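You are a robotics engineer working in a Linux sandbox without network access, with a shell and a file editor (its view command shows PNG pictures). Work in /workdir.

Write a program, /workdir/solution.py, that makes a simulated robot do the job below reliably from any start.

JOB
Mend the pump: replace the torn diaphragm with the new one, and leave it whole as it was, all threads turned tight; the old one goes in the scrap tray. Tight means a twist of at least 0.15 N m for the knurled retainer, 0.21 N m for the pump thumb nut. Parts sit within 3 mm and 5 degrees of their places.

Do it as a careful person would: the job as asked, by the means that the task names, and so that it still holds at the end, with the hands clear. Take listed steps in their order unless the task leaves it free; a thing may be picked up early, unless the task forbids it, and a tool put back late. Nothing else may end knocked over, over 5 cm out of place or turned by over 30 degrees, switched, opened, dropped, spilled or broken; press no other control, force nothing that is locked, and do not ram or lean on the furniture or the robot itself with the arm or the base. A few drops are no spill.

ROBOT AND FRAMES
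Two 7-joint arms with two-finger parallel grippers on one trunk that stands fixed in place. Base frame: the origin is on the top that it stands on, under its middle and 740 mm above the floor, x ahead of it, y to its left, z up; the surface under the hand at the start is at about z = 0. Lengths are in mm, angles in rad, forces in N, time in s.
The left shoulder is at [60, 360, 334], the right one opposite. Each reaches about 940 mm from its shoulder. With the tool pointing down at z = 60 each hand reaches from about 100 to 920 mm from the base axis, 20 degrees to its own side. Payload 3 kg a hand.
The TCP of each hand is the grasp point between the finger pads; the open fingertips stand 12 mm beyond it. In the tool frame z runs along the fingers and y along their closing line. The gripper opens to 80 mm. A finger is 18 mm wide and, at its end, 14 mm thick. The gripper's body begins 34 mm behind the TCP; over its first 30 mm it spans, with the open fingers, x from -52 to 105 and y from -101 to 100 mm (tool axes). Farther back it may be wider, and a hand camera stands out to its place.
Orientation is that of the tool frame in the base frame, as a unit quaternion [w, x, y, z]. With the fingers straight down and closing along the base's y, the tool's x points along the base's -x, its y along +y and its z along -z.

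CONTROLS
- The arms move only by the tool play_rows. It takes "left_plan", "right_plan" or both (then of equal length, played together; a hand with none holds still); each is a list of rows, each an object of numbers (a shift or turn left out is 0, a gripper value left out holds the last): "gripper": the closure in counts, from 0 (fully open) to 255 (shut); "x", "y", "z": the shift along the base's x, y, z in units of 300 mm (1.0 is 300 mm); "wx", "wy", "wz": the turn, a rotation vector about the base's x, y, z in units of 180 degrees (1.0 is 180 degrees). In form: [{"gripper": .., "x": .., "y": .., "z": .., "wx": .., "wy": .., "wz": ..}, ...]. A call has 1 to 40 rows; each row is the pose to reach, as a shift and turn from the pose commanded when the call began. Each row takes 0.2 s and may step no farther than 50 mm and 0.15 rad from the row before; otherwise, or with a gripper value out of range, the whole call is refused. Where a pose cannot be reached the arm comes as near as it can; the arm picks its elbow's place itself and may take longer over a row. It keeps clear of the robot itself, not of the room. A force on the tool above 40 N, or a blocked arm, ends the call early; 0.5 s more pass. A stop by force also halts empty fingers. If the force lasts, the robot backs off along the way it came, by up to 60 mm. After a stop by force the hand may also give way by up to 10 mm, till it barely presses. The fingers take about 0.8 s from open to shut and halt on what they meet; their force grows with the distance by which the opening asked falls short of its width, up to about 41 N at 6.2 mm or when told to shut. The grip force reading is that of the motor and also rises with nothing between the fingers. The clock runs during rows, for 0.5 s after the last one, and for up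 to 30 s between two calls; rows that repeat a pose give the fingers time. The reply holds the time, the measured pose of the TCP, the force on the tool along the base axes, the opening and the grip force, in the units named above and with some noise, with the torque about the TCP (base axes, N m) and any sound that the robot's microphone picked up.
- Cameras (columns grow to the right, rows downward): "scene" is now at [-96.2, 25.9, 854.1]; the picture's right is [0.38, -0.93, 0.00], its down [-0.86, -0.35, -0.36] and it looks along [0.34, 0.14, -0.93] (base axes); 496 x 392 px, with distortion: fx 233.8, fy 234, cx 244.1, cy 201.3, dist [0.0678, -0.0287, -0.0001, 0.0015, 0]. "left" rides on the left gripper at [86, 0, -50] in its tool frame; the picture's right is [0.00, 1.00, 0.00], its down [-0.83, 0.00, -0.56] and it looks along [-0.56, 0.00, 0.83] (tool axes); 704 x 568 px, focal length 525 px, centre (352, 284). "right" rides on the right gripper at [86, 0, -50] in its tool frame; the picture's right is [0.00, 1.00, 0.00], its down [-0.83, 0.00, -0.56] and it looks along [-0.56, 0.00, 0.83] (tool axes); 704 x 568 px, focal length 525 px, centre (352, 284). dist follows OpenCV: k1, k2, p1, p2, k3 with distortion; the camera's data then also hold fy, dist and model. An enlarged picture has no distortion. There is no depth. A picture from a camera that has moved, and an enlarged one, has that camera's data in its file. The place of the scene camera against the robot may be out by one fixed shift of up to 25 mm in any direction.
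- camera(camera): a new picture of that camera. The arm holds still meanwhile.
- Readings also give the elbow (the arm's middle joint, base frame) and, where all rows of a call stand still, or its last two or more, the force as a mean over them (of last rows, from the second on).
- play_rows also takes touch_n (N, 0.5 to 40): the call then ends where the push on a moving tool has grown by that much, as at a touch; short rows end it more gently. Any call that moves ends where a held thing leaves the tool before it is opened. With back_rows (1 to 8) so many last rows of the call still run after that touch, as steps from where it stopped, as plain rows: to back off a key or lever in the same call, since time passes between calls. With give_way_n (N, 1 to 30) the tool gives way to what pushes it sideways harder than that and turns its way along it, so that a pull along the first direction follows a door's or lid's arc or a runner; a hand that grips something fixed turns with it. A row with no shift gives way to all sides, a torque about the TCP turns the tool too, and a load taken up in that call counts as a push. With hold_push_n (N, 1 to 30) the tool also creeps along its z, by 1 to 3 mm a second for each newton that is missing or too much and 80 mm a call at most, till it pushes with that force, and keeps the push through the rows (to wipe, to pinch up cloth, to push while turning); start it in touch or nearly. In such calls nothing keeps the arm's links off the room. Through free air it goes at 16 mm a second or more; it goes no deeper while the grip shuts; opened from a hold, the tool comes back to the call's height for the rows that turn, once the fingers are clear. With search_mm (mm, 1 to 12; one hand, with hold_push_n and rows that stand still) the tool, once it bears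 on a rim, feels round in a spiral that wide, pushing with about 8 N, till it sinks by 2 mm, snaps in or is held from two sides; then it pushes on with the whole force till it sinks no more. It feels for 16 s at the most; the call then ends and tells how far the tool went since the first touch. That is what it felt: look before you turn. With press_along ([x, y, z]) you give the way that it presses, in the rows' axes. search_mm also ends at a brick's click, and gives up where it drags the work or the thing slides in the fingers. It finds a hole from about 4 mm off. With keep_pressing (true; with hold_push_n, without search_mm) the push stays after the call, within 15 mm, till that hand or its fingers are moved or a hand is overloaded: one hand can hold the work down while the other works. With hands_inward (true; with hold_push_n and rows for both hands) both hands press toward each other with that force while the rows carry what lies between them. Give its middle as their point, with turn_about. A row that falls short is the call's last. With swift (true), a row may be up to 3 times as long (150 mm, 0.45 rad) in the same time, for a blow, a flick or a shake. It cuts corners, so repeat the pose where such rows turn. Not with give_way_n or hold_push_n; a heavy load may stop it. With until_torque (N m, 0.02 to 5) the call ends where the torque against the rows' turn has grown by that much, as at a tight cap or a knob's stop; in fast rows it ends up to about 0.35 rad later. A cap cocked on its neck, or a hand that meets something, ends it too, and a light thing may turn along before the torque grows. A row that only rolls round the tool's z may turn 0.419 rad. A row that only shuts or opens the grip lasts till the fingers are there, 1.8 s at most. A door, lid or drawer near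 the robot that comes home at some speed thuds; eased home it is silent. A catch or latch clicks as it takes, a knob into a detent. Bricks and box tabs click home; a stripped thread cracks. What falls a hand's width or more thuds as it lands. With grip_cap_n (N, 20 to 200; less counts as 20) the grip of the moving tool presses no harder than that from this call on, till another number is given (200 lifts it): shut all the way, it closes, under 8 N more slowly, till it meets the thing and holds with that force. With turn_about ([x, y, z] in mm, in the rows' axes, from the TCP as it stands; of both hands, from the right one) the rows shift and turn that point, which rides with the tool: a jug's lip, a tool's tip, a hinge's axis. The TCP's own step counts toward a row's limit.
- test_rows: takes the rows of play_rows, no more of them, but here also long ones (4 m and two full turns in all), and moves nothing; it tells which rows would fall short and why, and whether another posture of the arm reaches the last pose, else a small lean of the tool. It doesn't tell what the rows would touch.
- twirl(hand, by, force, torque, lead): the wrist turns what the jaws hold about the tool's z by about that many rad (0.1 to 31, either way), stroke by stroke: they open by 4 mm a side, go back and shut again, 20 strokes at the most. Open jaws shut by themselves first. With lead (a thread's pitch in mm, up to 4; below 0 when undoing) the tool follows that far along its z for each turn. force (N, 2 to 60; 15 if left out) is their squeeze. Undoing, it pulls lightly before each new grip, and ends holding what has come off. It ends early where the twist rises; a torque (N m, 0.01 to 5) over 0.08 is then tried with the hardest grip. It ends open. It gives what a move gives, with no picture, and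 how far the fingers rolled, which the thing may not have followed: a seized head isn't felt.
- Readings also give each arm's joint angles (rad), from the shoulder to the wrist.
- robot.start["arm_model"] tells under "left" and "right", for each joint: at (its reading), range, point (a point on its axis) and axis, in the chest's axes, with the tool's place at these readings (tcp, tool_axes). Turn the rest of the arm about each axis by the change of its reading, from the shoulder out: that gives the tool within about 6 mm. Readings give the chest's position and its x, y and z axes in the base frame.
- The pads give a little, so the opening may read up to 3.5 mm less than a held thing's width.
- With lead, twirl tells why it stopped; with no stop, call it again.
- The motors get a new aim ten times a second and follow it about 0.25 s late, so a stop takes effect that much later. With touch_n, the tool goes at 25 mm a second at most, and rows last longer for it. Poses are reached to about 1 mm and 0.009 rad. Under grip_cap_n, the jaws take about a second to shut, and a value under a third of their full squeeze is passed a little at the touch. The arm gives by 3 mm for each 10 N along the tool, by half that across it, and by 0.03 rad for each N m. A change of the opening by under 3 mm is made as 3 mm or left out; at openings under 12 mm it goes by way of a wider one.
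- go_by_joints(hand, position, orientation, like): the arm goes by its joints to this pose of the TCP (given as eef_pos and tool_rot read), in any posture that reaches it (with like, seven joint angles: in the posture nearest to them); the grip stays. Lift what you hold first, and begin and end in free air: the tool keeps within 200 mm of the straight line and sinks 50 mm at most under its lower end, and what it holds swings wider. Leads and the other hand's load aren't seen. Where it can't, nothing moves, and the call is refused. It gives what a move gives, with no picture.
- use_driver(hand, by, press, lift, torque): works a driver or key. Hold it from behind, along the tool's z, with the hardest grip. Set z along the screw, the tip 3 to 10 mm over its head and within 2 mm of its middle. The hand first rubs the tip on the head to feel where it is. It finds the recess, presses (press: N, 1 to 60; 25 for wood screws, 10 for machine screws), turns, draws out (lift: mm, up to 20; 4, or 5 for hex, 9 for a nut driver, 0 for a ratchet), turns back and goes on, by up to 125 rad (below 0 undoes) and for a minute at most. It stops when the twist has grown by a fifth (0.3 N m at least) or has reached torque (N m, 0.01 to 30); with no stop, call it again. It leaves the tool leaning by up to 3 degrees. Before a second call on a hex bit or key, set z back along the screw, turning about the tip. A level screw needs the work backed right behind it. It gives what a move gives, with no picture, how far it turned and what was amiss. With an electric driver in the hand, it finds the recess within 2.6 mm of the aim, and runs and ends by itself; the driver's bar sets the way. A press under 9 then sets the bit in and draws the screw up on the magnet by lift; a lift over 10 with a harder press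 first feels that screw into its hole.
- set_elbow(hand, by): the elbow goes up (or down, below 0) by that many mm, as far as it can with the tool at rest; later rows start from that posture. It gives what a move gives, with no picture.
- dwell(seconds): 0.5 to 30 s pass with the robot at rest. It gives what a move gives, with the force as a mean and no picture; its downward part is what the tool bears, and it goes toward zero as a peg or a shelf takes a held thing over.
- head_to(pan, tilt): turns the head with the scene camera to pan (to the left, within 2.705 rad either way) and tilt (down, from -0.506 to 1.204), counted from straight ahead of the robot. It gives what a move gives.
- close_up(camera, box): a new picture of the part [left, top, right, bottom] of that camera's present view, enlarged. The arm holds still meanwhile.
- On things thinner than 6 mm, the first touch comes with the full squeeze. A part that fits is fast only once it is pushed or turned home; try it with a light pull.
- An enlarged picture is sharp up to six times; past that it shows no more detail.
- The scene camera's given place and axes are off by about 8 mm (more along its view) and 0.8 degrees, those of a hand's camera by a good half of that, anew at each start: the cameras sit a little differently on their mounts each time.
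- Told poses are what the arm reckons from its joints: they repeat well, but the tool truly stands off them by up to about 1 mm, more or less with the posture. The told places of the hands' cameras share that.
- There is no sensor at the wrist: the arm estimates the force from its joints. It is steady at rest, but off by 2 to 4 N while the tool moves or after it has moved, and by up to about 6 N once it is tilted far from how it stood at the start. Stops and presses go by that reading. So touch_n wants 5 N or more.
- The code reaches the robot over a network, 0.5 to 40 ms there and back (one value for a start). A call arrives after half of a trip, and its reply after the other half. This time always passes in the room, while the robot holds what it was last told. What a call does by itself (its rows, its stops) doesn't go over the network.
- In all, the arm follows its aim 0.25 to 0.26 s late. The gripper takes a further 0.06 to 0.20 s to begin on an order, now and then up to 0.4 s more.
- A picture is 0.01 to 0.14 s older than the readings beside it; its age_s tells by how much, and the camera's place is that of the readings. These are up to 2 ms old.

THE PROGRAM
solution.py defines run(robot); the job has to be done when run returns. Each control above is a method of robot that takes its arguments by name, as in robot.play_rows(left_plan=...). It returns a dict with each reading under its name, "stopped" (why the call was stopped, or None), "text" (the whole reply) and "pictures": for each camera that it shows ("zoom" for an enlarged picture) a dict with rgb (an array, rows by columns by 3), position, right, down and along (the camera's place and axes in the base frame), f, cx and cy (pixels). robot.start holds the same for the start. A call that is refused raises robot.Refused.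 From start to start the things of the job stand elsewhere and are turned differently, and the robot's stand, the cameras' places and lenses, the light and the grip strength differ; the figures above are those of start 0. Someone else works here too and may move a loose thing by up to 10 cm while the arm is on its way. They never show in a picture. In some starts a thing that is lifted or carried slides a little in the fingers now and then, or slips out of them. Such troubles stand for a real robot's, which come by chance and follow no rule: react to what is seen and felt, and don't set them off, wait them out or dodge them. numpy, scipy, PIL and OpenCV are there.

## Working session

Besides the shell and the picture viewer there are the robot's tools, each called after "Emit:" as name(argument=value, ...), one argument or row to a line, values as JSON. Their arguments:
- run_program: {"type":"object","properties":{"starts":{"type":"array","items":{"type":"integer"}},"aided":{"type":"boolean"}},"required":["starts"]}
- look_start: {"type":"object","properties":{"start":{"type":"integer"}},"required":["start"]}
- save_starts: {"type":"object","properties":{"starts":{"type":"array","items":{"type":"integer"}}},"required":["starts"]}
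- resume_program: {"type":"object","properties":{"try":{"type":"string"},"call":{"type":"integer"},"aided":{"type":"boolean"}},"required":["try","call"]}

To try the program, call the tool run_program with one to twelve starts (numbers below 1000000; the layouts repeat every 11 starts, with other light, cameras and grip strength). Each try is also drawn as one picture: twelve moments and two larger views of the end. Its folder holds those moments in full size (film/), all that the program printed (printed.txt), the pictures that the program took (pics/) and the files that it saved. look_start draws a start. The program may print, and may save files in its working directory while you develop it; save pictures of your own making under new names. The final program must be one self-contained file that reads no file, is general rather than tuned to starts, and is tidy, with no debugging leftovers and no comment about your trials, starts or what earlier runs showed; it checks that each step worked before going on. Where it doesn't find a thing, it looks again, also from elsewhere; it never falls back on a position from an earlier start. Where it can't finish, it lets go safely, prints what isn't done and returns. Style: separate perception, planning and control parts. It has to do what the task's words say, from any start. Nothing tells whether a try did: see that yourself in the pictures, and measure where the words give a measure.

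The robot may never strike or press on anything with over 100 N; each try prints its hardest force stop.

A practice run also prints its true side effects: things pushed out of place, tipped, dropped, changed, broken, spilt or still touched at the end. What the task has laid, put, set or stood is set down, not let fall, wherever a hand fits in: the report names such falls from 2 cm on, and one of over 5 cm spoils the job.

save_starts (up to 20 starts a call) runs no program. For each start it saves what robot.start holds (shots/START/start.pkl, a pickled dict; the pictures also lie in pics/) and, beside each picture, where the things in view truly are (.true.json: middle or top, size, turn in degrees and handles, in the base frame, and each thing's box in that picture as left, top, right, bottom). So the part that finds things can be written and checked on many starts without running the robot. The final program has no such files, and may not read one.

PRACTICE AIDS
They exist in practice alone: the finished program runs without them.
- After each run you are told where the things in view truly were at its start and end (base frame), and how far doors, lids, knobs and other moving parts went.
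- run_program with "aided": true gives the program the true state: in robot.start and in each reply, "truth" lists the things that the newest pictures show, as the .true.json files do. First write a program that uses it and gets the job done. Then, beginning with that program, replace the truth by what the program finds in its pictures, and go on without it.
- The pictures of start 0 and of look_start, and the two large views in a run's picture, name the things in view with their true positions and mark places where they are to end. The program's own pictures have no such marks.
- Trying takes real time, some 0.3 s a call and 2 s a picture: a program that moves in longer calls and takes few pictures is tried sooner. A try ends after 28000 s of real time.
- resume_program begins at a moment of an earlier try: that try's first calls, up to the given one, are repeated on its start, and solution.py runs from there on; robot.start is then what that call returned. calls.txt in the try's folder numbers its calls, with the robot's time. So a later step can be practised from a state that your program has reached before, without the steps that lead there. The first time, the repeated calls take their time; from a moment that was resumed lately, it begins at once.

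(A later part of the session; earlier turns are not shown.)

```bash
cd /workdir; cat src/c_percept.py
```

```text
# --------------------------------------------------------------------------------------------
# Perception
#
# Things are found by fitting their edges to a picture of a hand camera.  A hand's frame has its
# origin at the TCP, z from the fingertips toward the wrist and x toward the camera.
# --------------------------------------------------------------------------------------------

def chroma(rgb):
    logs = np.log(rgb + 4)
    return logs[..., :2] - logs[..., 1:]


class Eye:
    """A hand camera.  `mount` is how it sits against its told place, good to `error` mm."""

    def __init__(self):
        self.mount, self.error = np.eye(4), 5.0
        self.table = None

    def learn_table(self, views):
        """Take the commonest warm colour in the pictures for that of the table."""
        colours = np.vstack([chroma(view.rgb[::4, ::4]).reshape(-1, 2) for view in views])
        colours = colours[(colours > (0.05, 0.1)).all(1)]
        self.table = np.median(colours, 0)
        for _ in range(3):
            self.table = np.median(colours[(np.abs(colours - self.table) < (0.06, 0.1)).all(1)], 0)

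    def has(self, colour, rgb):
        relative = chroma(rgb) - self.table
        return ((relative > colour[0]) & (relative < colour[1])).all(-1)


class View:
    """One picture of a hand camera, with the hand's pose and opening at that time."""

    def __init__(self, picture, eye, hand, opening):
        self.eye, self.hand = eye, hand
        self.rgb = cv2.GaussianBlur(np.asarray(picture["rgb"], np.float32), (0, 0), 0.9)
        self.focal = picture["f"]
        self.centre = np.array([picture["cx"], picture["cy"]]) - 0.5
        axes = np.c_[picture["right"], picture["down"], picture["along"]]
        self.told = frame(picture["position"], Rotation.from_matrix(axes).as_rotvec())
        self.open = np.zeros(self.rgb.shape[:2], np.uint8)
        self.open[3:-3, 3:-3] = 1
        slack = eye.error
        finger = lifted(box(-9 - slack, 9 + slack, -1 - slack, 15 + slack), 0) + (0, opening / 2, 0)
        finger = np.vstack([finger + (0, 0, -9.5 - slack), finger + (0, 0, 25)])
        for side in (1, -1):
            self.paint(self.open, carry(hand, finger * (1, side, 1)), 0)

    @property
    def camera(self):
        return self.told @ self.eye.mount

    def paint(self, image, points, value, grown=0):
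        """Fill the outline of a convex body's corners in an image."""
        hull = cv2.convexHull(self.project(points).round().astype(np.int32))
        cv2.fillConvexPoly(image, hull, value)
        cv2.polylines(image, [hull], True, value, 2 * grown + 1)

    def cover(self, shape, pose):
        """Leave out what a shape hides."""
        for solid in shape.solids:
            self.paint(self.open, carry(pose, solid.corners()), 0, grown=6)

    def project(self, points):
        local = carry(inverse(self.camera), points)
        return self.centre + self.focal * local[..., :2] / np.maximum(local[..., 2:], 1.0)

    @staticmethod
    def sample(image, pixels):
        grid = pixels.reshape(-1, *np.atleast_2d(pixels).shape[-2:]).astype(np.float32)
        values = cv2.remap(image, grid, None, cv2.INTER_LINEAR)
        return values.reshape(pixels.shape[:-1] + image.shape[2:])

    def shows(self, pixels):
        return self.sample(self.open, pixels) > 0

    def pixels_per_mm(self, point):
        return self.focal / distance(point, self.camera[:3, 3])

    def visible(self, shape, pose, points):
        """Which of a shape's points this picture can show."""
        eye = carry(inverse(pose), self.camera[:3, 3])
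        return shape.shown(points, eye) & self.shows(self.project(carry(pose, points)))

    def coloured(self, colour, points):
        """The share of some points that have a colour."""
        return self.eye.has(colour, self.sample(self.rgb, self.project(points))).mean() if len(points) else 0


@dataclass
class Match:
    """Edge points of a shape, each with the line in a picture on which it was found."""
    view: View
    points: np.ndarray
    normals: np.ndarray
    offsets: np.ndarray
    expected: int

    def errors(self, pose):
        return (self.view.project(carry(pose, self.points)) * self.normals).sum(1) - self.offsets


@dataclass
class Sighting:
    """Where a shape was seen; `support` is the share of its edges that the pictures bear out."""
    pose: np.ndarray
    support: float
    matches: list


def match_edges(view, shape, pose, reach):
    """Look across each edge of the shape, up to `reach` pixels, for an edge in the picture."""
    seen = view.visible(shape, pose, shape.points)
    points, tangents = shape.points[seen], shape.tangents[seen]
    if len(points) < 12:
        return Match(view, np.zeros((0, 3)), np.zeros((0, 2)), np.zeros(0), 1)
    pixels = view.project(carry(pose, points))
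    along = view.project(carry(pose, points + 0.1 * tangents)) - pixels
    along /= np.linalg.norm(along, axis=1)[:, None] + 1e-9
    normals = np.c_[along[:, 1], -along[:, 0]]
    steps = np.arange(-np.ceil(reach) - 1.5, np.ceil(reach) + 1.6, 0.5)
    line = pixels[:, None] + steps[None, :, None] * normals[:, None]
    profile = np.mean([view.sample(view.rgb, line + k * along[:, None])
                       for k in (-2, -1, 0, 1, 2)], 0)
    profile /= profile.mean(1, keepdims=True) + 16
    slope = np.linalg.norm(profile[:, 2:] - profile[:, :-2], axis=2)
    before, here, after, steps = slope[:, :-2], slope[:, 1:-1], slope[:, 2:], steps[2:-2]
    peak = (here >= before) & (here > after) & (here > 0.035)
    worth = peak * np.sqrt(here) * np.exp(-(steps / reach) ** 2)
    rows, best = np.arange(len(points)), worth.argmax(1)
    before, here, after = before[rows, best], here[rows, best], after[rows, best]
    shift = steps[best] + 0.25 * (after - before) / np.maximum(2 * here - before - after, 1e-6)
    found = peak[rows, best] & view.shows(pixels + shift[:, None] * normals)
    offsets = (pixels * normals).sum(1) + shift
    return Match(view, points[found], normals[found], offsets[found], len(points))


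def adjust(errors, values, spread, tolerance):
    """Robust least squares for values that are about zero within `spread`; 0 holds one fixed."""
    spread = np.array(spread, float)
    basis = np.diag(spread)[spread > 0]
    x = values[spread > 0] / spread[spread > 0]
    for _ in range(3):
        now = errors(x @ basis)
        jacobian = np.array([errors((x + 1e-3 * e) @ basis) - now for e in np.eye(len(x))]).T / 1e-3
        weights = 0.1 / (1 + (now / tolerance) ** 2) ** 2
        x = x - np.linalg.solve(jacobian.T @ (weights[:, None] * jacobian) + np.eye(len(x)),
                                jacobian.T @ (weights * now) + x)
    return x @ basis


def fit(views, shape, guess, spread, slack):
    """Move a shape that lies within `slack` mm of its pictures onto them.

    `spread` tells how far it may shift along, and turn about, its own axes.
    """
    scale = np.mean([view.pixels_per_mm(carry(guess, (0, 0, shape.top))) for view in views])
    tolerance = max(1.0, 0.25 * scale)

    def errors(x):
        return np.concatenate([match.errors(guess @ frame(x[:3], x[3:])) for match in matches])

    change, pose = np.zeros(6), guess
    for reach in np.geomspace(max(2 * tolerance, slack * scale), 1.5 * tolerance, 5):
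        matches = [match_edges(view, shape, pose, reach) for view in views]
        if len(errors(change)) < 12:
            return Sighting(guess, 0.0, matches)
        change = adjust(errors, change, spread, reach / 2)
        pose = guess @ frame(change[:3], change[3:])
    near = np.abs(errors(change)) < tolerance
    return Sighting(pose, near.sum() / sum(match.expected for match in matches), matches)


def best_of(sightings):
    return max(filter(None, sightings), key=lambda sighting: sighting.support, default=None)


def credible(view, thing, sighting):
    face = thing.shape.face[view.visible(thing.shape, sighting.pose, thing.shape.face)]
    if sighting.support >= 0.45 and view.coloured(thing.colour, carry(sighting.pose, face)) >= 0.6:
        return sighting
    return None


def confirm(view, thing, guess, slack=2.5):
    """The thing if it stands level at about this pose, else None."""
    spread = (4, 4, 0.7 * view.eye.error, 0, 0, 0.06 if thing.period else 0)
    return credible(view, thing, fit([view], thing.shape, guess, spread, slack))


def plan_fields(view, thing, centre, half, cell):
    """Edge strength in eight directions, and the thing's colour, on a level square of cells."""
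    ticks = np.arange(-half, half + 1) * cell
    x, y = np.meshgrid(centre[0] + ticks, centre[1] + ticks)
    pixels = view.project(np.dstack([x, y, np.full_like(x, centre[2])]))
    blur = max(0.3, 0.4 * cell * view.pixels_per_mm(centre))
    plan = view.sample(cv2.GaussianBlur(view.rgb, (0, 0), blur), pixels)
    shown = cv2.erode(view.shows(pixels).astype(np.uint8), np.ones((3, 3)))
    dx, dy = (cv2.Sobel(np.log(plan + 16), cv2.CV_32F, *d, scale=0.125) for d in ((1, 0), (0, 1)))
    cos2, sin2 = (dx * dx - dy * dy).sum(2), 2 * (dx * dy).sum(2)
    strength = shown * np.hypot(cos2, sin2) / (np.hypot(cos2, sin2) + 0.06 ** 2)
    angle = np.arctan2(sin2, cos2) / 2
    edges = [cv2.GaussianBlur(strength * np.cos(angle - k * np.pi / 8) ** 8, (0, 0), 0.8)
             for k in range(8)]
    return np.array(edges + [shown * view.eye.has(thing.colour, plan)], np.float32)


def template(view, shape, pose, centre, whole):
    """Edge points, their directions (0 to 7) and inner points, as they fall on a level plane.

    Only the face, not the `whole` shape, keeps its look when it is slid far.
    """
    def flat(points):
        rays = carry(pose, points) - eye
        return (eye + rays * (centre[2] - eye[2]) / rays[:, 2:] - centre)[:, :2]

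    eye = view.camera[:3, 3]
    chosen = (shape.shown(shape.points, carry(inverse(pose), eye)) if whole
              else shape.points[:, 2] == shape.top)
    chosen = np.flatnonzero(chosen)[::max(1, chosen.sum() // (140 if whole else 70))]
    spots = flat(shape.points[chosen])
    along = flat(shape.points[chosen] + shape.tangents[chosen]) - spots
    directions = np.round(np.arctan2(along[:, 0], -along[:, 1]) * 8 / np.pi).astype(int) % 8
    return spots, directions, flat(shape.core if whole else shape.face)


def scan(views, thing, poses, centre, radius, rises=(0,), whole=True, allowed=None):
    """Slide a thing over the pictures from each of some poses that lie about a centre.

    Gives the best place for each pose as a sighting, the likeliest first.
    """
    cell = 2.0 if thing.period and not whole else 1.25
    templates = [[template(view, thing.shape, pose, centre, whole) for view in views] for pose in poses]
    span = int(radius / cell)
    margin = int(max(np.abs(spots).max() for each in templates for spots, _, _ in each) / cell) + 6
    fields = [np.stack([plan_fields(view, thing, centre + (0, 0, rise), span + margin, cell)
                        for rise in rises], 1) for view in views]
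    ticks = np.arange(-span, span + 1) * cell
    shifts = np.stack(np.meshgrid(rises, ticks, ticks, indexing="ij")[::-1], -1)
    weights = allowed(centre + shifts) if allowed else 1.0

    def mean_over(field, layers, spots):
        corners = np.round(spots / cell).astype(int) + margin
        return sum(field[layer, :, j:j + len(ticks), i:i + len(ticks)]
                   for layer, (i, j) in zip(layers, corners)) / len(spots)

    found = []
    for pose, each in zip(poses, templates):
        score = weights * sum(mean_over(field, directions, spots) * (0.2 + mean_over(field, repeat(8), inner))
                              for field, (spots, directions, inner) in zip(fields, each))
        best = np.unravel_index(score.argmax(), score.shape)
        found.append(Sighting(shifted(pose, shifts[best]), score[best] / len(views), []))
    return sorted(found, key=lambda sighting: -sighting.support)


def seek_near(view, thing, guess, radius=12.0):
    """The thing if it stands level within `radius` of this pose and is turned alike."""
    poses = [turned(guess, turn) for turn in (np.linspace(-0.07, 0.07, 5) if thing.period else [0])]
    centre = carry(guess, (0, 0, thing.shape.top))
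    rises = (0, 4, -4) if view.eye.error > 2 else (0,)
    starts = [start.pose for rise in rises
              for start in scan([view], thing, poses, centre, radius, [rise])[:6 // len(rises)]]
    sighting = best_of(confirm(view, thing, start) for start in [guess] + starts)
    if sighting:
        ray = carry(sighting.pose, (0, 0, thing.shape.top)) - view.camera[:3, 3]
        sighting.pose = shifted(sighting.pose, ray * (guess[2, 3] - sighting.pose[2, 3]) / ray[2])
    return sighting


def hints(view, thing, guess, radius, allowed=None):
    """Level poses within `radius` of a guess at which the picture looks like the thing's face."""
    period = min(thing.period, np.pi)
    poses = [turned(guess, turn) for turn in (np.arange(-period / 2, period / 2, 0.07) if period else [0])]
    return scan([view], thing, poses, carry(guess, (0, 0, thing.shape.top)), radius, [0], False, allowed)


def seek(view, thing, guess, radius):
    """The thing if it stands level within `radius` of the guess."""
    flips = (0, np.pi) if thing.period > np.pi else (0,)
    return best_of(seek_near(view, thing, turned(hint.pose, flip))
                   for hint in hints(view, thing, guess, radius)[:2] for flip in flips)


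def attitudes(part):
    """The ways in which a part may be turned after a fall."""
    if part.period:
        tips = ((0, 0, 0), (0.5, 0, 0), (-0.5, 0, 0), (0, 0.3, 0), (0, -0.3, 0))
        yaws = yaw_of(part.pose) + np.arange(-part.period / 2, part.period / 2, 0.08)
        return [level((0, 0), 0, yaw) @ frame(rotation=tip) for yaw, tip in product(yaws, tips)]
    return [leaning(level((0, 0), 0, yaw), tilt)
            for tilt in np.pi / 10 * np.arange(6 if part.reversible else 11)
            for yaw in np.linspace(0, 2 * np.pi, 1 + int(19 * np.sin(tilt)), endpoint=False)]


def squared(part, pose):
    """A fitted pose without a needless tilt; a round part has its y axis level."""
    tilt = tilt_of(pose)
    if np.sin(tilt) < (0.05 if part.period else 0.1):
        yaw, tilt = yaw_of(pose if part.period else part.pose), np.pi * round(tilt / np.pi)
    elif part.period:
        return pose
    else:
        yaw = bearing(pose[:2, 2])
    return leaning(frame(pose[:3, 3], (0, 0, yaw)), tilt)


def heights_over(things, place, within):
    """The heights over a place that come within some distance of the table or of a thing."""
    column = np.array([(place[0], place[1], z) for z in range(4, 175, 6)], float)
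    return column[np.min([column[:, 2] - 5] + [thing.gaps(column) for thing in things], 0) < within, 2]


def seek_fallen(views, part, place, things):
    """A part if it lies near a place in any attitude, borne by the table or by known things."""
    def plausibility(sighting):
        edges, core = (carry(sighting.pose, points) for points in (shape.points, shape.core))
        gap = min([edges[:, 2].min()] + [thing.gaps(edges).min() for thing in things])
        buried = max([(thing.gaps(core) < -1).mean() for thing in things])
        tint = np.mean([view.coloured(part.colour, core) for view in views])
        return sighting.support * min(1.0, 0.4 + tint) - 0.02 * min(abs(gap), 6) - buried

    def vacant(middles):
        return np.all([thing.gaps(middles) > 0.3 * shape.top for thing in things if isinstance(thing, Part)], 0)

    shape, centre = part.shape, np.array([place[0], place[1], 4.0])
    rises = heights_over(things, place, 42) - centre[2]
    poses = [frame(centre) @ attitude @ frame((0, 0, -shape.top / 2)) for attitude in attitudes(part)]
    spread = (3, 3, 3, 0.15, 0.15, 0.08 if part.period else 0)
    sightings = [fit(views, shape, start.pose, spread, 3.0) for radius, count in ((45, 24), (8, 8))
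                 for start in scan(views, part, poses, centre, radius, rises, allowed=vacant)[:count]]
    best = max(sightings, key=plausibility)
    return Sighting(squared(part, best.pose), plausibility(best), best.matches)


def on_pump(view, pump, part, seated):
    """Whether a part is on its pins and, if that is asked, down on its seat."""
    seat = pump.seat_of(part)
    rises = (0, 3, 6, 9) if part.thread and not seated else (0,)
    sighting = best_of(seek_near(view, part, raised(seat, rise)) for rise in rises)
    return bool(sighting) and distance(place_of(sighting.pose), place_of(seat)) < (1.8 if seated else 5)


def in_hand(view, plate, hold):
    """The pose of a held plate in the hand's frame, or None if it is not about as expected."""
    spread = (1.5, 0.7, 3, 0.01, 0.05, 0.01)
    sighting = best_of(credible(view, plate, fit([view], plate.shape, view.hand @ raised(hold, -slide),
                                                 spread, 2.0)) for slide in (0, 3, 6, 9))
    return inverse(view.hand) @ sighting.pose if sighting else None


def is_upside_down(view, plate, pose):
    """Whether a plate lacks the mark of its upper face."""
    if plate.badge is None:
        return False
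    red = np.log(view.sample(view.rgb, view.project(carry(pose, plate.badge)))[..., 0] + 8)
    return np.median(np.abs(red[:, 3:] - red[:, :-3]).max(1)) < 0.45


def is_gone(view, part):
    """Whether the bare table shows where a part should be."""
    core = carry(part.pose, part.shape.core)
    return (view.shows(view.project(core)).all() and view.coloured(TABLE, core) > 0.7
            and not seek_near(view, part, part.pose))


def calibrate(sightings, thing, height):
    """Find how a camera sits from several views of a thing that stands level at a known height.

    Gives the thing's pose.
    """
    matches = [match for sighting in sightings for match in sighting.matches]
    views = [match.view for match in matches]
    eye, guess = views[0].eye, at_height(sightings[0].pose, height)
    spread = (20, 20, 0, 0, 0, 0.1 if thing.period else 0, 3, 3, 9, 0.006, 0.006, 0.006)
    values, pose = np.zeros(12), guess
    for tolerance in (300, 10, 1.5, 1.0, 0.8):
        if tolerance <= 1:
            matches = [match_edges(view, thing.shape, pose, 2.5) for view in views]

        def errors(x):
            eye.mount = frame(x[6:9], x[9:])
            return np.concatenate([match.errors(guess @ frame(x[:3], x[3:6])) for match in matches])

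        values = adjust(errors, values, spread, tolerance)
        pose, eye.mount = guess @ frame(values[:3], values[3:6]), frame(values[6:9], values[9:])
    eye.error = 0.8 if len(views) > 1 else 3.0
    return pose


def first_sight(view, thing, guess, radius):
    """Find a thing with a camera that may sit far off along its view, and make up for that."""
    sightings = []
    for depth in (24, -24, 12, -12, 0):
        view.eye.mount = frame((0, 0, depth))
        sightings.append(seek(view, thing, guess, radius))
    sighting = best_of(sightings)
    if sighting:
        sighting.pose = calibrate([sighting], thing, guess[2, 3])
    return sighting


class Floor:
    """Where the table is bare, apart from known things.

    Whatever else stands on it, or is hidden, counts as `TALLEST` high.
    """
    TALLEST, WALLS = 280.0, np.array([740.0, 875.0])
    CELL, CORNER = 2.5, np.array([-100.0, -600.0])

    def __init__(self):
        self.map = np.full((560, 400), -250.0, np.float32)

    def note(self, views, known):
        """Add what some views show; the known things are given as (shape, pose)."""
        cells = np.dstack(np.indices(self.map.shape)[::-1]) * self.CELL + self.CORNER
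        ground = np.dstack([cells, np.zeros(self.map.shape)])
        bare = (self.map > 0).astype(np.uint8)
        for view in views:
            bare |= view.sample(self._bare(view, known), view.project(ground))
        bare = cv2.morphologyEx(bare, cv2.MORPH_OPEN, np.ones((5, 5)))
        inside, outside = (cv2.distanceTransform(m, cv2.DIST_L2, 5) for m in (bare, 1 - bare))
        self.map = self.CELL * np.clip(inside - outside, -100, 100)

    @staticmethod
    def _bare(view, known):
        bare = view.eye.has(TABLE, cv2.GaussianBlur(view.rgb, (0, 0), 1.5)).astype(np.uint8)
        for shape, pose in known:
            for solid in shape.solids:
                view.paint(bare, carry(pose, solid.corners()), 1, grown=12)
        return cv2.morphologyEx(bare, cv2.MORPH_CLOSE, np.ones((7, 7))) & view.open

    def gaps(self, points):
        """How far each point is from the walls and from everything unknown."""
        beside = View.sample(self.map, (points[..., :2] - self.CORNER) / self.CELL)
        return np.minimum(np.maximum(beside, points[..., 2] - self.TALLEST),
                          (self.WALLS - points[..., :2]).min(-1))
```

```bash
cd /workdir; cat src/d_plan.py
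```

```text
# --------------------------------------------------------------------------------------------
# Planning
# --------------------------------------------------------------------------------------------

BASES = {"left": np.array([60.0, 360.0]), "right": np.array([60.0, -360.0])}
TRAVEL = 185.0      # a hand at this height, and what it holds, passes over the pump
OVERHEAD = 335.0    # and at this one over everything
HOVER = 80.0        # from so far above, the camera looks straight at what is then gripped
PLAY = 14.0         # how much wider than a part the fingers open
WHEELING_LAG = 2.5  # by so much the pump falls short of a run
LEANS = (-0.85, 0.48)  # so far a hand on the table may lean from its camera, and toward it
ALL_TURNS = np.pi / 8 * np.arange(-7, 9)
MAST_CLEARANCE = 85.0
BY_END = leaning(level((-38, 0), 15.5), LEANS[0])  # a grip on a plate, in its frame
ROBOT_ZONE = 170.0  # behind this x stand only the arms and the mast, which the robot itself avoids
CAMERA, CAMERA_AXIS = np.array([86.0, 0.0, 50.0]), np.array([-0.561, 0.0, -0.828])
FOREARM = np.array([(-60.0, 130.0, -30.0)])  # where it bulges, from the wrist, with x away from the base
PALM = Shape([Solid(box(-22, 22, -101, 101), 34, 150), Solid(box(-52, -22, -15, 15), 46, 150),
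              Solid(box(70, 105, -25, 25), 45, 150)])


def finger_points(opening):
    return np.array([(x, side * (opening / 2 + y), z) for x in (-9, 9) for side in (1, -1)
                     for y, z in ((0, -FINGERTIP), (7, -FINGERTIP), (14, -FINGERTIP), (20, 10))])


def palm_points():
    """Points on the outside of a hand's body, of its box and camera, and of the wrist."""
    body = [(x, y, 34) for x in (-22, 22) for y in np.linspace(-101, 101, 9)]
    mounted = [(x, y, 45) for x in (-52, 70, 105) for y in (-25, 25)]
    return np.vstack([body, mounted] + [lifted(circle(52, corners=8), z) for z in (150, 240, 320)])


def hand_points(opening):
    return np.vstack([finger_points(opening), palm_points()])


def carry_all(poses, points):
    poses = np.asarray(poses)
    return np.einsum("nij,mj->nmi", poses[:, :3, :3], points) + poses[:, None, :3, 3]


def shortfall(have, want):
    return np.maximum(0.0, np.subtract(want, have)) ** 2


def floor_gap(floor, points, taper=0.0):
    """The least gap to unknown things; with a `taper` they are taken to narrow from a hand's width up."""
    gaps = floor.gaps(points) + taper * np.maximum(points[..., 2] - 100, 0)
    return np.where(points[..., 0] > ROBOT_ZONE, gaps, np.inf).min(-1)


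def table_gap(pose, opening):
    """How far a hand may still sink before it is too near the table."""
    return min(carry(pose, finger_points(opening))[:, 2].min() - 0.6, carry(pose, palm_points())[:, 2].min() - 5)


def nearness(gap):
    return 4 * shortfall(gap, 10) + 200 * shortfall(gap, 4)


def crowding(floor, things, points):
    """For each set of points, a cost for coming near unknown ground or the things."""
    return shortfall(floor_gap(floor, points), 20) + sum(nearness(thing.gaps(points).min(-1)) for thing in things)


def hovering(grip, height=HOVER):
    return grip @ frame((0, 0, height))


def grip_on_pump(pump, part):
    seat = pump.seat_of(part)
    return at_height(seat, max(part.lowest, seat[2, 3] + part.grip))


def looking_at(place, reach, yaw=np.pi, lean=0.595):
    """The hand's pose that aims its camera at a place; at the usual lean, from straight above."""
    return leaning(level(place, 0, yaw), -lean) @ frame(-CAMERA - reach * CAMERA_AXIS)


def with_room(floor, poses):
    return [pose for pose in poses if floor.gaps(carry(pose, hand_points(80))).min() > 10]


def plan_lookouts(floor, place):
    """Poses from which to look for a thing: aimed at a place, then round about it."""
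    return with_room(floor, [looking_at(place + offset, 445, yaw, lean)
                             for yaw, lean in ((np.pi, 0.595), (-1.8, 0.45), (np.pi, 0.0), (1.2, 0.2))
                             for offset in ((0, 0), (130, 60), (60, -140), (-90, 0))])


def plan_close_looks(floor, pump, base, point):
    """Poses from which to see a point from several sides, the near ones first."""
    facing = bearing(base - point[:2])
    sides = ((0, 0.595), (1.3, 0.1), (-1.3, 0.1), (0, 0.1), (2.3, 0.1), (-2.3, 0.1), (1.3, 0.595), (-1.3, 0.595))
    poses = [raised(looking_at(point, reach, facing + turn, lean), point[2])
             for reach in (290, 445) for turn, lean in sides]
    return with_room(floor, [pose for pose in poses if pump.shows(point, carry(pose, CAMERA))])


def beside_base(base, azimuth, radius, z, lean=0.0):
    """A hand's pose by its bearing and distance from a base, with the camera on the far side."""
    return leaning(level(base + radius * heading(azimuth), z, azimuth), lean)


def plan_close_grip(base, part):
    """For a part close by a base: poses from which to see it, and the one in which to grip it."""
    azimuth, radius = bearing(place_of(part.pose) - base), distance(place_of(part.pose), base)
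    lean, z = np.clip((230 - radius) / 400, 0, 0.2), part.pose[2, 3]
    outlook = beside_base(base, azimuth, radius + 55, 75, lean / 2)
    views = [turned(outlook, 0.4), turned(outlook, -0.4),
             beside_base(base, azimuth, radius + 15, 52, lean)]
    return views, beside_base(base, azimuth, radius, max(z + 5, FINGERTIP + 0.6 + 5 * lean), lean)


def wheeled(pose, turn, run):
    """Where the pump stands after a turn about its tail and a run along its length."""
    return turned(pose @ frame(Pump.TAIL), turn) @ frame((run, 0, 0) - Pump.TAIL)


def wheeling_path(pose, moves, turn_step=0.05, run_step=10.0):
    """The pump's poses along some moves, each of them a turn or a run."""
    path = [pose]
    for turn, run in moves:
        count = int(np.ceil(max(abs(turn) / turn_step, abs(run) / run_step)))
        path += [wheeled(path[-1], turn * k / count, run * k / count) for k in range(1, count + 1)]
    return path


def cost_of_wheeling(floor, tray, pose, moves):
    """A cost for how near the pump and the hand on it come to other things on their way."""
    path = wheeling_path(pose, moves, 0.1, 25.0)
    corners, hands = (carry_all(path, points) for points in
                      (Pump.SOLE, carry(Pump.MOTOR_GRIP, hand_points(80))))
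    return np.max(crowding(floor, [tray], corners) + crowding(floor, [tray], hands)
                  + 2 * shortfall(tray.gaps(corners).min(1), 20))


def plan_way_out(floor, tray, home):
    """Moves that bring the pump to where the right hand has room to turn on its nuts."""
    swing = lifted(circle(108, corners=24), TRAVEL)

    def cost_of_place(turn, run):
        pose = wheeled(home, turn, run)
        nuts = carry(pose, [(STUD_X, 0, 0), (-STUD_X, 0, 0)])
        return (shortfall(np.linalg.norm(nuts[:, :2] - BASES["left"], axis=1).min(), 252)
                + shortfall(np.linalg.norm(nuts, axis=1).min(), 238)
                + 1e4 * shortfall(0.5, abs(wrapped(yaw_of(pose) + 1.35)))
                + 0.1 * crowding(floor, [], (nuts[:, None] + swing).reshape(-1, 3))
                + 10 * abs(turn) + 0.1 * run + 30 * bool(turn or run))

    places = sorted((cost_of_place(turn, run), turn, run)
                    for turn in 0.05 * np.arange(-30, 31) for run in range(0, 300, 6))
    least, moves = np.inf, []
    for cost, turn, run in places:
        if cost >= least:
            break
        cost += cost_of_wheeling(floor, tray, home, [(turn, 0), (0, run)])
        if cost < least:
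            least, moves = cost, [move for move in ((turn, 0), (0, run)) if any(move)]
    return moves


def plan_way_back(floor, tray, pose, home):
    """Moves that bring the pump to its home: make room if need be, aim it, run it, turn it straight."""
    def way_after(first):
        start = wheeled(pose, 0, first)
        way = carry(inverse(start), carry(home, Pump.TAIL))[:2] - Pump.TAIL[:2]
        aim = wrapped(bearing(way), period=np.pi) if abs(way[1]) > 1.0 else 0.0
        run = way @ heading(aim)
        return [(0, first), (aim, 0), (0, run + np.clip(run, -WHEELING_LAG, WHEELING_LAG)),
                (wrapped(yaw_of(home) - yaw_of(pose) - aim), 0)]

    def cost(moves):
        return cost_of_wheeling(floor, tray, pose, moves) + 2000 * moves[1][0] ** 2 + 2 * abs(moves[0][1])

    return min(map(way_after, range(-80, 45, 5)), key=cost)


def plan_spot(floor, things, part, shape):
    """A pose on the table with room for a shape, and for the hand that lays the part there."""
    spots = np.array([level((x, y), 0, yaw) for x in range(280, 700, 8) for y in range(-230, 0, 10)
                      for yaw in (-1.57, -1.87, -1.27)
                      if 345 < distance((x, y), BASES["right"]) < 700])
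    hand = hand_points(part.width + PLAY) + (0, 0, max(part.grip, FINGERTIP))
    body = np.vstack([shape.points[::10], shape.face[::2] * (0.7, 0.3, 0)]) * (1, 1, 0)
    cost = crowding(floor, things, carry_all(spots, np.vstack([hand, body])))
    return spots[np.argmin(cost + 0.5 * spots[:, 0, 3] + 20 * np.abs(spots[:, 0, 0]))]


def assess(floor, things, poses, opening, hover=HOVER):
    """For each pose that a hand comes down to, the least gap to anything, and a cost for coming near."""
    hands = carry_all(poses, np.vstack([hand_points(opening), palm_points() + (0, 0, hover)]))
    edges = np.vstack([carry(thing.pose, thing.shape.points[::5]) for thing in things])
    known = [thing.gaps(hands).min(1) for thing in things] + [PALM.gaps(carry_all(inverse(poses), edges)).min(1)]
    unknown, mast = floor_gap(floor, hands, 0.5), np.linalg.norm(hands[..., :2], axis=2).min(1)
    return np.min(known + [unknown], 0), (sum(map(nearness, known)) + shortfall(mast, MAST_CLEARANCE)
                                          + shortfall(floor_gap(floor, hands), 20) + 200 * shortfall(unknown, 0))


def awkwardness(floor, base, pose):
    """A cost for a pose in which the arm is cramped or twisted, or its forearm lacks room."""
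    outward = bearing(place_of(pose) - base)
    wrist, beyond = carry(pose, [(0, 0, 210), (0, 0, 600)])
    forearm = carry(level(wrist, wrist[2], outward), FOREARM)
    roll = wrapped(yaw_of(pose) - outward - np.sign(base[1]) * 2.35)
    return (shortfall(distance(wrist[:2], base), 310) + 4 * shortfall((beyond[:2] - base) @ heading(outward), 310)
            + 500 * shortfall(2.0, abs(roll)) + 4 * shortfall(floor_gap(floor, forearm), 40))


def rank_poses(floor, things, base, poses, opening, liking):
    """A hand's poses in the order to try them, without those that lack room which others have."""
    gaps, costs = assess(floor, things, poses, opening)
    order = np.argsort(costs + liking + [awkwardness(floor, base, pose) for pose in poses])
    return [poses[index] for index in order if gaps[index] > min(gaps.max(), 0) - 4]


def possible_grips(part):
    """The hand's poses round a part, each with a cost for the work that is left to do after it.

    The fingers close across the part's axis.  For a part that is astray the hand may also lean
    about their closing line; as a last resort it takes a small part from above as that lies.
    """
    half, flat = part.shape.top / 2, abs(part.pose[2, 2])
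    turns = (0, np.pi) if part.period or flat < 0.8 else ALL_TURNS
    slides = (0, -16, 16, -33, 33) if part.period and part.astray else (0,)
    leans = np.pi / 30 * np.arange(1, 4 if part.period else 31) if part.astray else []
    for turn, slide in product(turns, slides):
        middle = part.pose @ level((slide, 0), half, turn)
        cost = (600 if part.period else 20) * abs(turn) + 40 * abs(slide)
        yield hovering(middle, part.grip - half), cost
        for lean in np.r_[leans, np.negative(leans)]:
            left_over = abs(lean - np.clip(lean, *LEANS))
            yield (raised(leaning(middle, lean), flat * (part.grip - half)),
                   cost + 400 + 300 * abs(lean) + 3000 * left_over)
    if part.thread and flat < 0.95:
        for turn in ALL_TURNS:
            yield level(part.middle, part.middle[2], turn), 5000


def plan_grips(floor, things, base, part):
    """The hand's poses in which to grip a part that lies about, the best first."""
    opening, poses, liking = part.width + PLAY, [], []
    for pose, cost in possible_grips(part):
        rise = max(0.0, -table_gap(pose, opening))
        if tilt_of(pose) < -LEANS[0] and rise < 8:
            poses.append(raised(pose, rise))
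            liking.append(cost + 600 * tilt_of(pose) ** 2 + 30 * rise ** 2)
    return poses and rank_poses(floor, things, base, poses, opening, liking)


def pushing_poses(part, angle):
    """The poses of a shut hand behind a part, to push it toward an angle, each with a cost."""
    edges = carry(part.pose, part.shape.points)
    back = ((edges - part.middle)[:, :2] @ heading(angle)).min() - 19
    for aside, turn, lean, z in product((0, 13, -13) if part.period else (0, 4, -4), (np.pi / 2, -np.pi / 2),
                                        (0, 0.2, -0.2, 0.4, -0.4, -0.6), (0.7, 7)):
        pose = leaning(level(part.middle, 0, angle) @ level((back, aside), 0, turn), lean)
        pose = raised(pose, z - carry(pose, finger_points(0))[:, 2].min())
        if z < edges[:, 2].max() - 3 and table_gap(pose, 0) > 0:
            yield pose, 20 * abs(aside) + 500 * abs(lean) + 10 * z


def plan_pushes(floor, things, base, part):
    """Ways to shove a part to where it is easier to grip, the best first: the hand's pose and shift."""
    def hindrance(shift):
        grips = [level(part.middle + shift, max(part.grip, FINGERTIP), yaw + turn)
                 for turn in ((0, np.pi) if part.period else ALL_TURNS)]
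        return min(assess(floor, things, grips, part.width + PLAY)[1]
                   + [awkwardness(floor, base, grip) for grip in grips])

    yaw = yaw_of((part if part.period else things[0]).pose)
    core, worth, pushes = carry(part.pose, part.shape.core), hindrance(0) / 2 - 200, []
    for angle, run in product(yaw + ALL_TURNS[3::4] if part.period else yaw + ALL_TURNS[1::2], (50, 100, 150)):
        way = np.outer(np.linspace(0, run, 5), (*heading(angle), 0))
        left = hindrance(way[-1])
        if left < worth and all(thing.gaps(core + way[:, None]).min() > -2 for thing in things):
            for pose, cost in pushing_poses(part, angle):
                gaps, costs = assess(floor, things, [shifted(pose, shift) for shift in way], 0)
                if gaps.min() > -2:
                    cost += left + 3 * run + costs.max() + awkwardness(floor, base, pose)
                    pushes.append((cost, pose, way[-1]))
    return [push[1:] for push in sorted(pushes, key=lambda push: push[0])]


def setting_down(part, hold, lean):
    """The pose of a leaning hand whose part touches the table, with its middle over the origin."""
    hand = leaning(np.eye(4), lean)
    x, y, _ = carry(hand @ hold, (0, 0, part.shape.top / 2))
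    return shifted(hand, (-x, -y, -carry(hand @ hold, part.shape.points)[:, 2].min()))


def plan_layings(floor, things, base, part, spot, hold):
    """The hand's poses that lay a held part on a spot, as upright as the hand can hold it."""
    hand = setting_down(part, hold, np.clip(-pitch_of(hold), *LEANS))
    poses = [turned(spot, turn - yaw_of(hand @ hold)) @ hand for turn in ALL_TURNS]
    liking = (3000 if part.period else 20) * np.abs(ALL_TURNS)
    return rank_poses(floor, things, base, poses, part.width + PLAY, liking)


def on_end(plate):
    """The hand's pose that stands a plate, gripped `BY_END`, on its other end, leaning past upright.

    It is given in the frame of the plate as that lies after tipping over.
    """
    return shifted(setting_down(plate, inverse(BY_END), 1.02), (-40, 0, 0))


def plan_room(floor, things, base, hands):
    """Poses of a plate on the table with room for a hand in some poses against it, the best first."""
    spots = np.array([level((x, y), 0, yaw) for x in range(330, 640, 20) for y in range(-220, 0, 20)
                      for yaw in ALL_TURNS])
    footprint = [(x, y, 0) for x, y in product(range(-60, 61, 20), range(-45, 46, 18))]
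    cost = 5 * crowding(floor, things, carry_all(spots, footprint))
    spots, cost = spots[np.argsort(cost)[:1000]], np.sort(cost)[:1000]
    for poses in (spots @ hand for hand in hands):
        cost += assess(floor, things, poses, 65, 15)[1] + [awkwardness(floor, base, pose) for pose in poses]
    return spots[np.argsort(cost)[:40]]


def plan_scrapping(floor, things, base, tray, hold):
    """The hand's poses that lay a held diaphragm in the tray, leaning where the arm needs it."""
    outward = bearing(place_of(tray.pose) - base)
    place = place_of(tray.pose) + 12 * heading(outward)
    choices = [(turn, lean) for turn in np.linspace(-1.6, 1.6, 9) for lean in (0, 0.12, 0.24, 0.36)]
    poses = []
    for turn, lean in choices:
        pose = leaning(level(place, 0, outward + np.pi + turn), -lean)
        fingers, palm, rim = (carry(pose, points)[:, 2].min() for points in
                              (finger_points(60), palm_points(), carry(hold, lifted(circle(26), 0))))
        poses.append(raised(pose, max(TRAY_FLOOR + 2.5 - min(fingers, rim), tray.shape.top + 3 - palm)))
    liking = [20 * abs(turn) + 300 * lean for turn, lean in choices]
    return rank_poses(floor, things, base, poses, 60, liking)


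def plan_routes(floor, path_through, start, goal):
    """Ways for a hand from one pose to another, as lists of poses, the best first."""
    if (distance(place_of(start), place_of(goal)) < 15 and start[2, 3] > goal[2, 3] - 15
            and angle_between(start, goal) < 0.2):
        return [[goal]]
    up, over = (at_height(pose, max(pose[2, 3], TRAVEL)) for pose in (start, goal))
    high_up, high_over = (at_height(pose, max(pose[2, 3], OVERHEAD)) for pose in (start, goal))
    corners = [level((x, y), TRAVEL, yaw) for x in (240, 290) for y in (-140, -90, -40, 40)
               for yaw in (yaw_of(start), yaw_of(goal))]
    ways = [[], [high_up], [high_over], [high_up, high_over]]
    ways += [[corner] for corner in corners]
    ways += [[corner, at_height(corner, OVERHEAD)] for corner in corners if goal[2, 3] > 300]
    ways += [[at_height(corner, OVERHEAD), corner] for corner in corners if start[2, 3] > 300]
    hand = hand_points(80)

    def cost(way):
        path = np.array(path_through([up] + way + [over], 30.0, 0.3))
        path = path[path[:, 2, 3] > TRAVEL - 1]
        length = np.linalg.norm(np.diff(path[:, :3, 3], axis=0), axis=1).sum()
        return length + 2 * crowding(floor, [], carry_all(path, hand)).max()

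    return [[up] + way + [over, goal] for way in sorted(ways, key=cost)]
```

```bash
cd /workdir; cat src/b_parts.py
```

```text
# --------------------------------------------------------------------------------------------
# The things of the job, each with its origin in the middle of its underside
# --------------------------------------------------------------------------------------------

@dataclass
class Solid:
    """An upright convex prism; without `edges` it only hides what lies behind it."""
    outline: np.ndarray
    foot: float
    top: float
    edges: bool = True

    def faces(self):
        sides = np.roll(self.outline, -1, 0) - self.outline
        normals = np.c_[sides[:, 1], -sides[:, 0], np.zeros(len(sides))]
        normals /= np.linalg.norm(normals, axis=1)[:, None]
        limits = np.r_[(normals[:, :2] * self.outline).sum(1), self.top, -self.foot]
        return np.vstack([normals, (0, 0, 1), (0, 0, -1)]), limits

    def corners(self):
        return np.vstack([lifted(self.outline, z) for z in (self.foot, self.top)])

    def gaps(self, points):
        """How far the points lie outside, at the least."""
        normals, limits = self.faces()
        return (points @ normals.T - limits).max(-1)

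    def hides(self, points, eye):
        """Which points cannot be seen from the eye because this solid is in between."""
        normals, limits = self.faces()
        room = limits - 0.15 - points @ normals.T
        speed = (eye - points) @ normals.T
        when = room / np.where(np.abs(speed) < 1e-9, 1e-9, speed)
        enters = np.where(speed < 0, when, 0).max(1)
        leaves = np.where(speed >= 0, when, 1).min(1)
        return enters < leaves


class Shape:
    """Solids, and flat outlines on them, sampled as points along their edges.

    The top of the first solid is the face by whose outline and colour the shape is known.
    """

    def __init__(self, solids, marks=()):
        self.solids, self.marks = list(solids), list(marks)
        lines = [(solid.outline, z) for solid in self.solids if solid.edges
                 for z in (solid.top, solid.foot)] + self.marks
        samples = [self._sample(outline, z) for outline, z in lines]
        self.points, self.tangents = (np.vstack(part) for part in zip(*samples))
        self.top = self.solids[0].top
        rim = samples[0][0]
        self.face = (0.8 * rim + 0.2 * rim.mean(0))[::max(1, len(rim) // 24)]
        self.core = self.face - (0, 0, (self.top - self.solids[0].foot) / 2)

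    @staticmethod
    def _sample(outline, z, spacing=2.0):
        sides = np.roll(outline, -1, 0) - outline
        lengths = np.linalg.norm(sides, axis=1)
        count = int(np.clip(lengths.sum() / spacing, 20, 160))
        along = (np.arange(count) + 0.5) * lengths.sum() / count
        side = np.searchsorted(np.cumsum(lengths), along)
        tangents = sides[side] / lengths[side, None]
        points = outline[side] + tangents * (along - (np.cumsum(lengths) - lengths)[side])[:, None]
        return lifted(points, z), lifted(tangents, 0.0)

    @staticmethod
    def joined(members):
        """One shape from several, each given with its shift and whether its edges count."""
        solids = [Solid(s.outline + shift[:2], s.foot + shift[2], s.top + shift[2], s.edges and edges)
                  for shape, shift, edges in members for s in shape.solids]
        marks = [(outline + shift[:2], z + shift[2])
                 for shape, shift, edges in members if edges for outline, z in shape.marks]
        return Shape(solids, marks)

    def shown(self, points, eye):
        return ~np.any([solid.hides(points, eye) for solid in self.solids], axis=0)

    def gaps(self, points):
        return np.min([solid.gaps(points) for solid in self.solids], axis=0)


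# Colours as ranges of log(red / green) and log(green / blue), counted from those of the table.
TABLE = ((-0.10, -0.16), (0.10, 0.16))
GREY = ((-0.40, -0.55), (-0.09, -0.12))
BEIGE = ((-0.30, -0.32), (-0.07, 0.00))
BROWN = ((-0.17, -0.30), (0.20, 0.15))
BLUE = ((-3.0, -3.0), (-0.20, -0.46))
GREEN = ((-3.0, -0.20), (-0.40, 3.0))
RED = ((0.25, -3.0), (3.0, 0.10))

STUD_X, STUD_TOP, SCREW_TOP = 44.0, 142.0, 90.0
TRAY_FLOOR, BOARD_TOP, SPARE_HEIGHT = 4.0, 8.0, 20.0
FINGERTIP = 12.0


@dataclass(eq=False)
class Thing:
    """`period` is the turn after which it looks the same: 0 if it is round.

    A hollow thing has `walls`, which a hand has to keep clear of instead of its shape.
    """
    name: str
    shape: Shape
    colour: tuple
    period: float
    pose: np.ndarray = None
    walls: Shape = None

    def gaps(self, points):
        return (self.walls or self.shape).gaps(carry(inverse(self.pose), points))

    def holds(self, point):
        return self.shape.gaps(carry(inverse(self.pose), point)) < 0

    def shows(self, point, eye):
        """Whether a point can be seen past this thing."""
        point, eye = carry(inverse(self.pose), [point, eye])
        return (self.walls or self.shape).shown(point[None], eye)[0]


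@dataclass
class Thread:
    """Of its `length` in turns, the part is screwed on by `turns`.

    `sweep` is the turn that the hand has room for, `torque` what counts as tight (N m).
    """
    pitch: float
    length: float
    turns: float
    sweep: float
    torque: float


@dataclass(eq=False)
class Part(Thing):
    """A part of the pump.

    `seat` is its pose on the pump, turned as the hand has to hold it; `pin` is the height of
    the stud or screw that it goes over; `grip` is the TCP's height over its underside, and
    `lowest` the least height of the TCP at which the hand clears the pump.  A part may be laid
    on another one, its `stand`: that saves room, and the fingers get well round a thin part.
    It is `astray` if it lies where no hand of the robot has laid it.  A plate's `badge` is a
    patch, beside the fingers, of a mark that only its upper face bears.
    """
    width: float = 0.0
    grip: float = 0.0
    seat: np.ndarray = None
    pin: float = STUD_TOP
    lowest: float = 99.0
    reversible: bool = True
    thread: Thread = None
    stand: Thing = None
    astray: bool = False
    badge: np.ndarray = None

    @property
    def middle(self):
        return carry(self.pose, (0, 0, self.shape.top / 2))


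def plate(width, height, marks=()):
    holes = [circle(4.5, x) for x in (-STUD_X, STUD_X)]
    return Shape([Solid(rounded(112, width, 12), 0, height)],
                 [(outline, height) for outline in holes + list(marks)])


def ring(radius, bore, height):
    return Shape([Solid(circle(radius), 0, height)], [(circle(bore), z) for z in (0, height)])


def make_nut(x):
    shape = Shape([Solid(circle(14.2), 6, 17), Solid(circle(8), 0, 6)], [(circle(4.2), z) for z in (0, 17)])
    return Part("thumb nut", shape, GREY, 0, width=28, grip=15, reversible=False,
                seat=level((x, 0), 131, 1.5), thread=Thread(1.25, 6.4, 6.4, 3.0, 0.21))


def make_plates():
    """The plates from the top one down."""
    block = plate(50, 20)
    barbs = [(box(x - 3.3, x + 3.3, -45, -31), 10) for x in (-17.5, 17.5)]
    block = Shape(block.solids + [Solid(box(-23, 23, -45, -25), 5, 9.5, False)], block.marks + barbs)
    gasket = plate(56, 4, [circle(12, x) for x in (-17, 17)])
    valve = plate(48, 9, [circle(8, x) for x in (-17, 17)])
    chamber = plate(56, 16, [circle(19)])
    plates = [Part("pump head", block, BLUE, 2 * np.pi, width=50, grip=14, seat=level((0, 0), 111),
                   badge=patch(14, 27, -20, -16, 20)),
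              Part("head gasket", gasket, GREEN, np.pi, width=55, grip=5, seat=level((0, 0), 107)),
              Part("valve plate", valve, BEIGE, np.pi, width=48, grip=13.3, seat=level((0, 0), 98),
                   badge=patch(18, 32, -3, 3, 9)),
              Part("chamber plate", chamber, GREY, np.pi, width=56, grip=17, seat=level((0, 0), 82))]
    for stand, part in zip(plates, plates[1:]):
        part.stand = stand
    return plates


def make_retainer():
    return Part("retainer", ring(13.15, 3.2, 13), GREY, 0, width=26, grip=15,
                seat=level((0, 0), 82, 0.75), pin=SCREW_TOP, thread=Thread(0.8, 6.6, 6.6, 1.5, 0.15))


def make_diaphragm(name, colour, stand):
    return Part(name, ring(26, 3.6, 4), colour, 0, width=50.5, grip=7,
                seat=level((0, 0), 78, 0.62), pin=SCREW_TOP, lowest=85, stand=stand)


def make_tray():
    sides = [box(-65, 65, a, b) for a, b in ((-65, -61), (61, 65))]
    sides += [box(a, b, -65, 65) for a, b in ((-65, -61), (61, 65))]
    walls = Shape([Solid(box(-65, 65, -65, 65), 0, TRAY_FLOOR)] + [Solid(side, 0, 35) for side in sides])
    return Thing("scrap tray", Shape([Solid(rounded(130, 130, 10), 0, 35)]), RED, np.pi / 2, walls=walls)


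class Pump(Thing):
    """The pump's body with the parts that are on it; x points from the stack to the motor."""
    BASE = box(-65, 155, -55, 55)
    SOLE = Shape([Solid(BASE, 0, 6)]).points[:160:2]
    TAIL = np.array([-61.0, 0.0, 0.0])
    MOTOR_GRIP, MOTOR_WIDTH = level((125, 0), 38), 54.6
    NOOKS = lifted([(0, 0), (100, 45), (100, -45), (95, 0), (10, 50), (10, -50), (-75, 0)], 0)
    BODY = Shape([Solid(BASE, 0, 6),
                  Solid(box(-58, 58, -32, 32), 6, 66, False),
                  Solid(circle(22), 66, 78),
                  Solid(circle(2.5, corners=12), 78, SCREW_TOP, False)]
                 + [Solid(box(58, 146, -y, y), 38 - z, 38 + z, False) for y, z in ((27, 15), (22, 22), (15, 27))]
                 + [Solid(circle(4, x, corners=12), 66, STUD_TOP - 1, False)
                    for x in (-STUD_X, STUD_X)],
                 [(circle(3.15, x), STUD_TOP) for x in (-STUD_X, STUD_X)])

    def __init__(self, parts):
        super().__init__("pump", self.BODY, GREY, 2 * np.pi)
        self.assemble(parts)

    def seat_of(self, part):
        return self.pose @ part.seat

    def without(self, part):
        return [other for other in self.parts if other is not part]

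    def assemble(self, parts):
        self.parts = list(parts)
        plates = sorted((p for p in self.parts if p.period), key=lambda p: -p.seat[2, 3])
        rings = [part for part in self.parts if not part.period]
        self.colour = plates[0].colour if plates else (BLUE[0], GREY[1])
        members = [(part.shape, part.seat[:3, 3], part is plates[0]) for part in plates]
        members.append((self.BODY, np.zeros(3), True))
        members += [(part.shape, part.seat[:3, 3], True) for part in rings]
        self.shape = Shape.joined(members)
```

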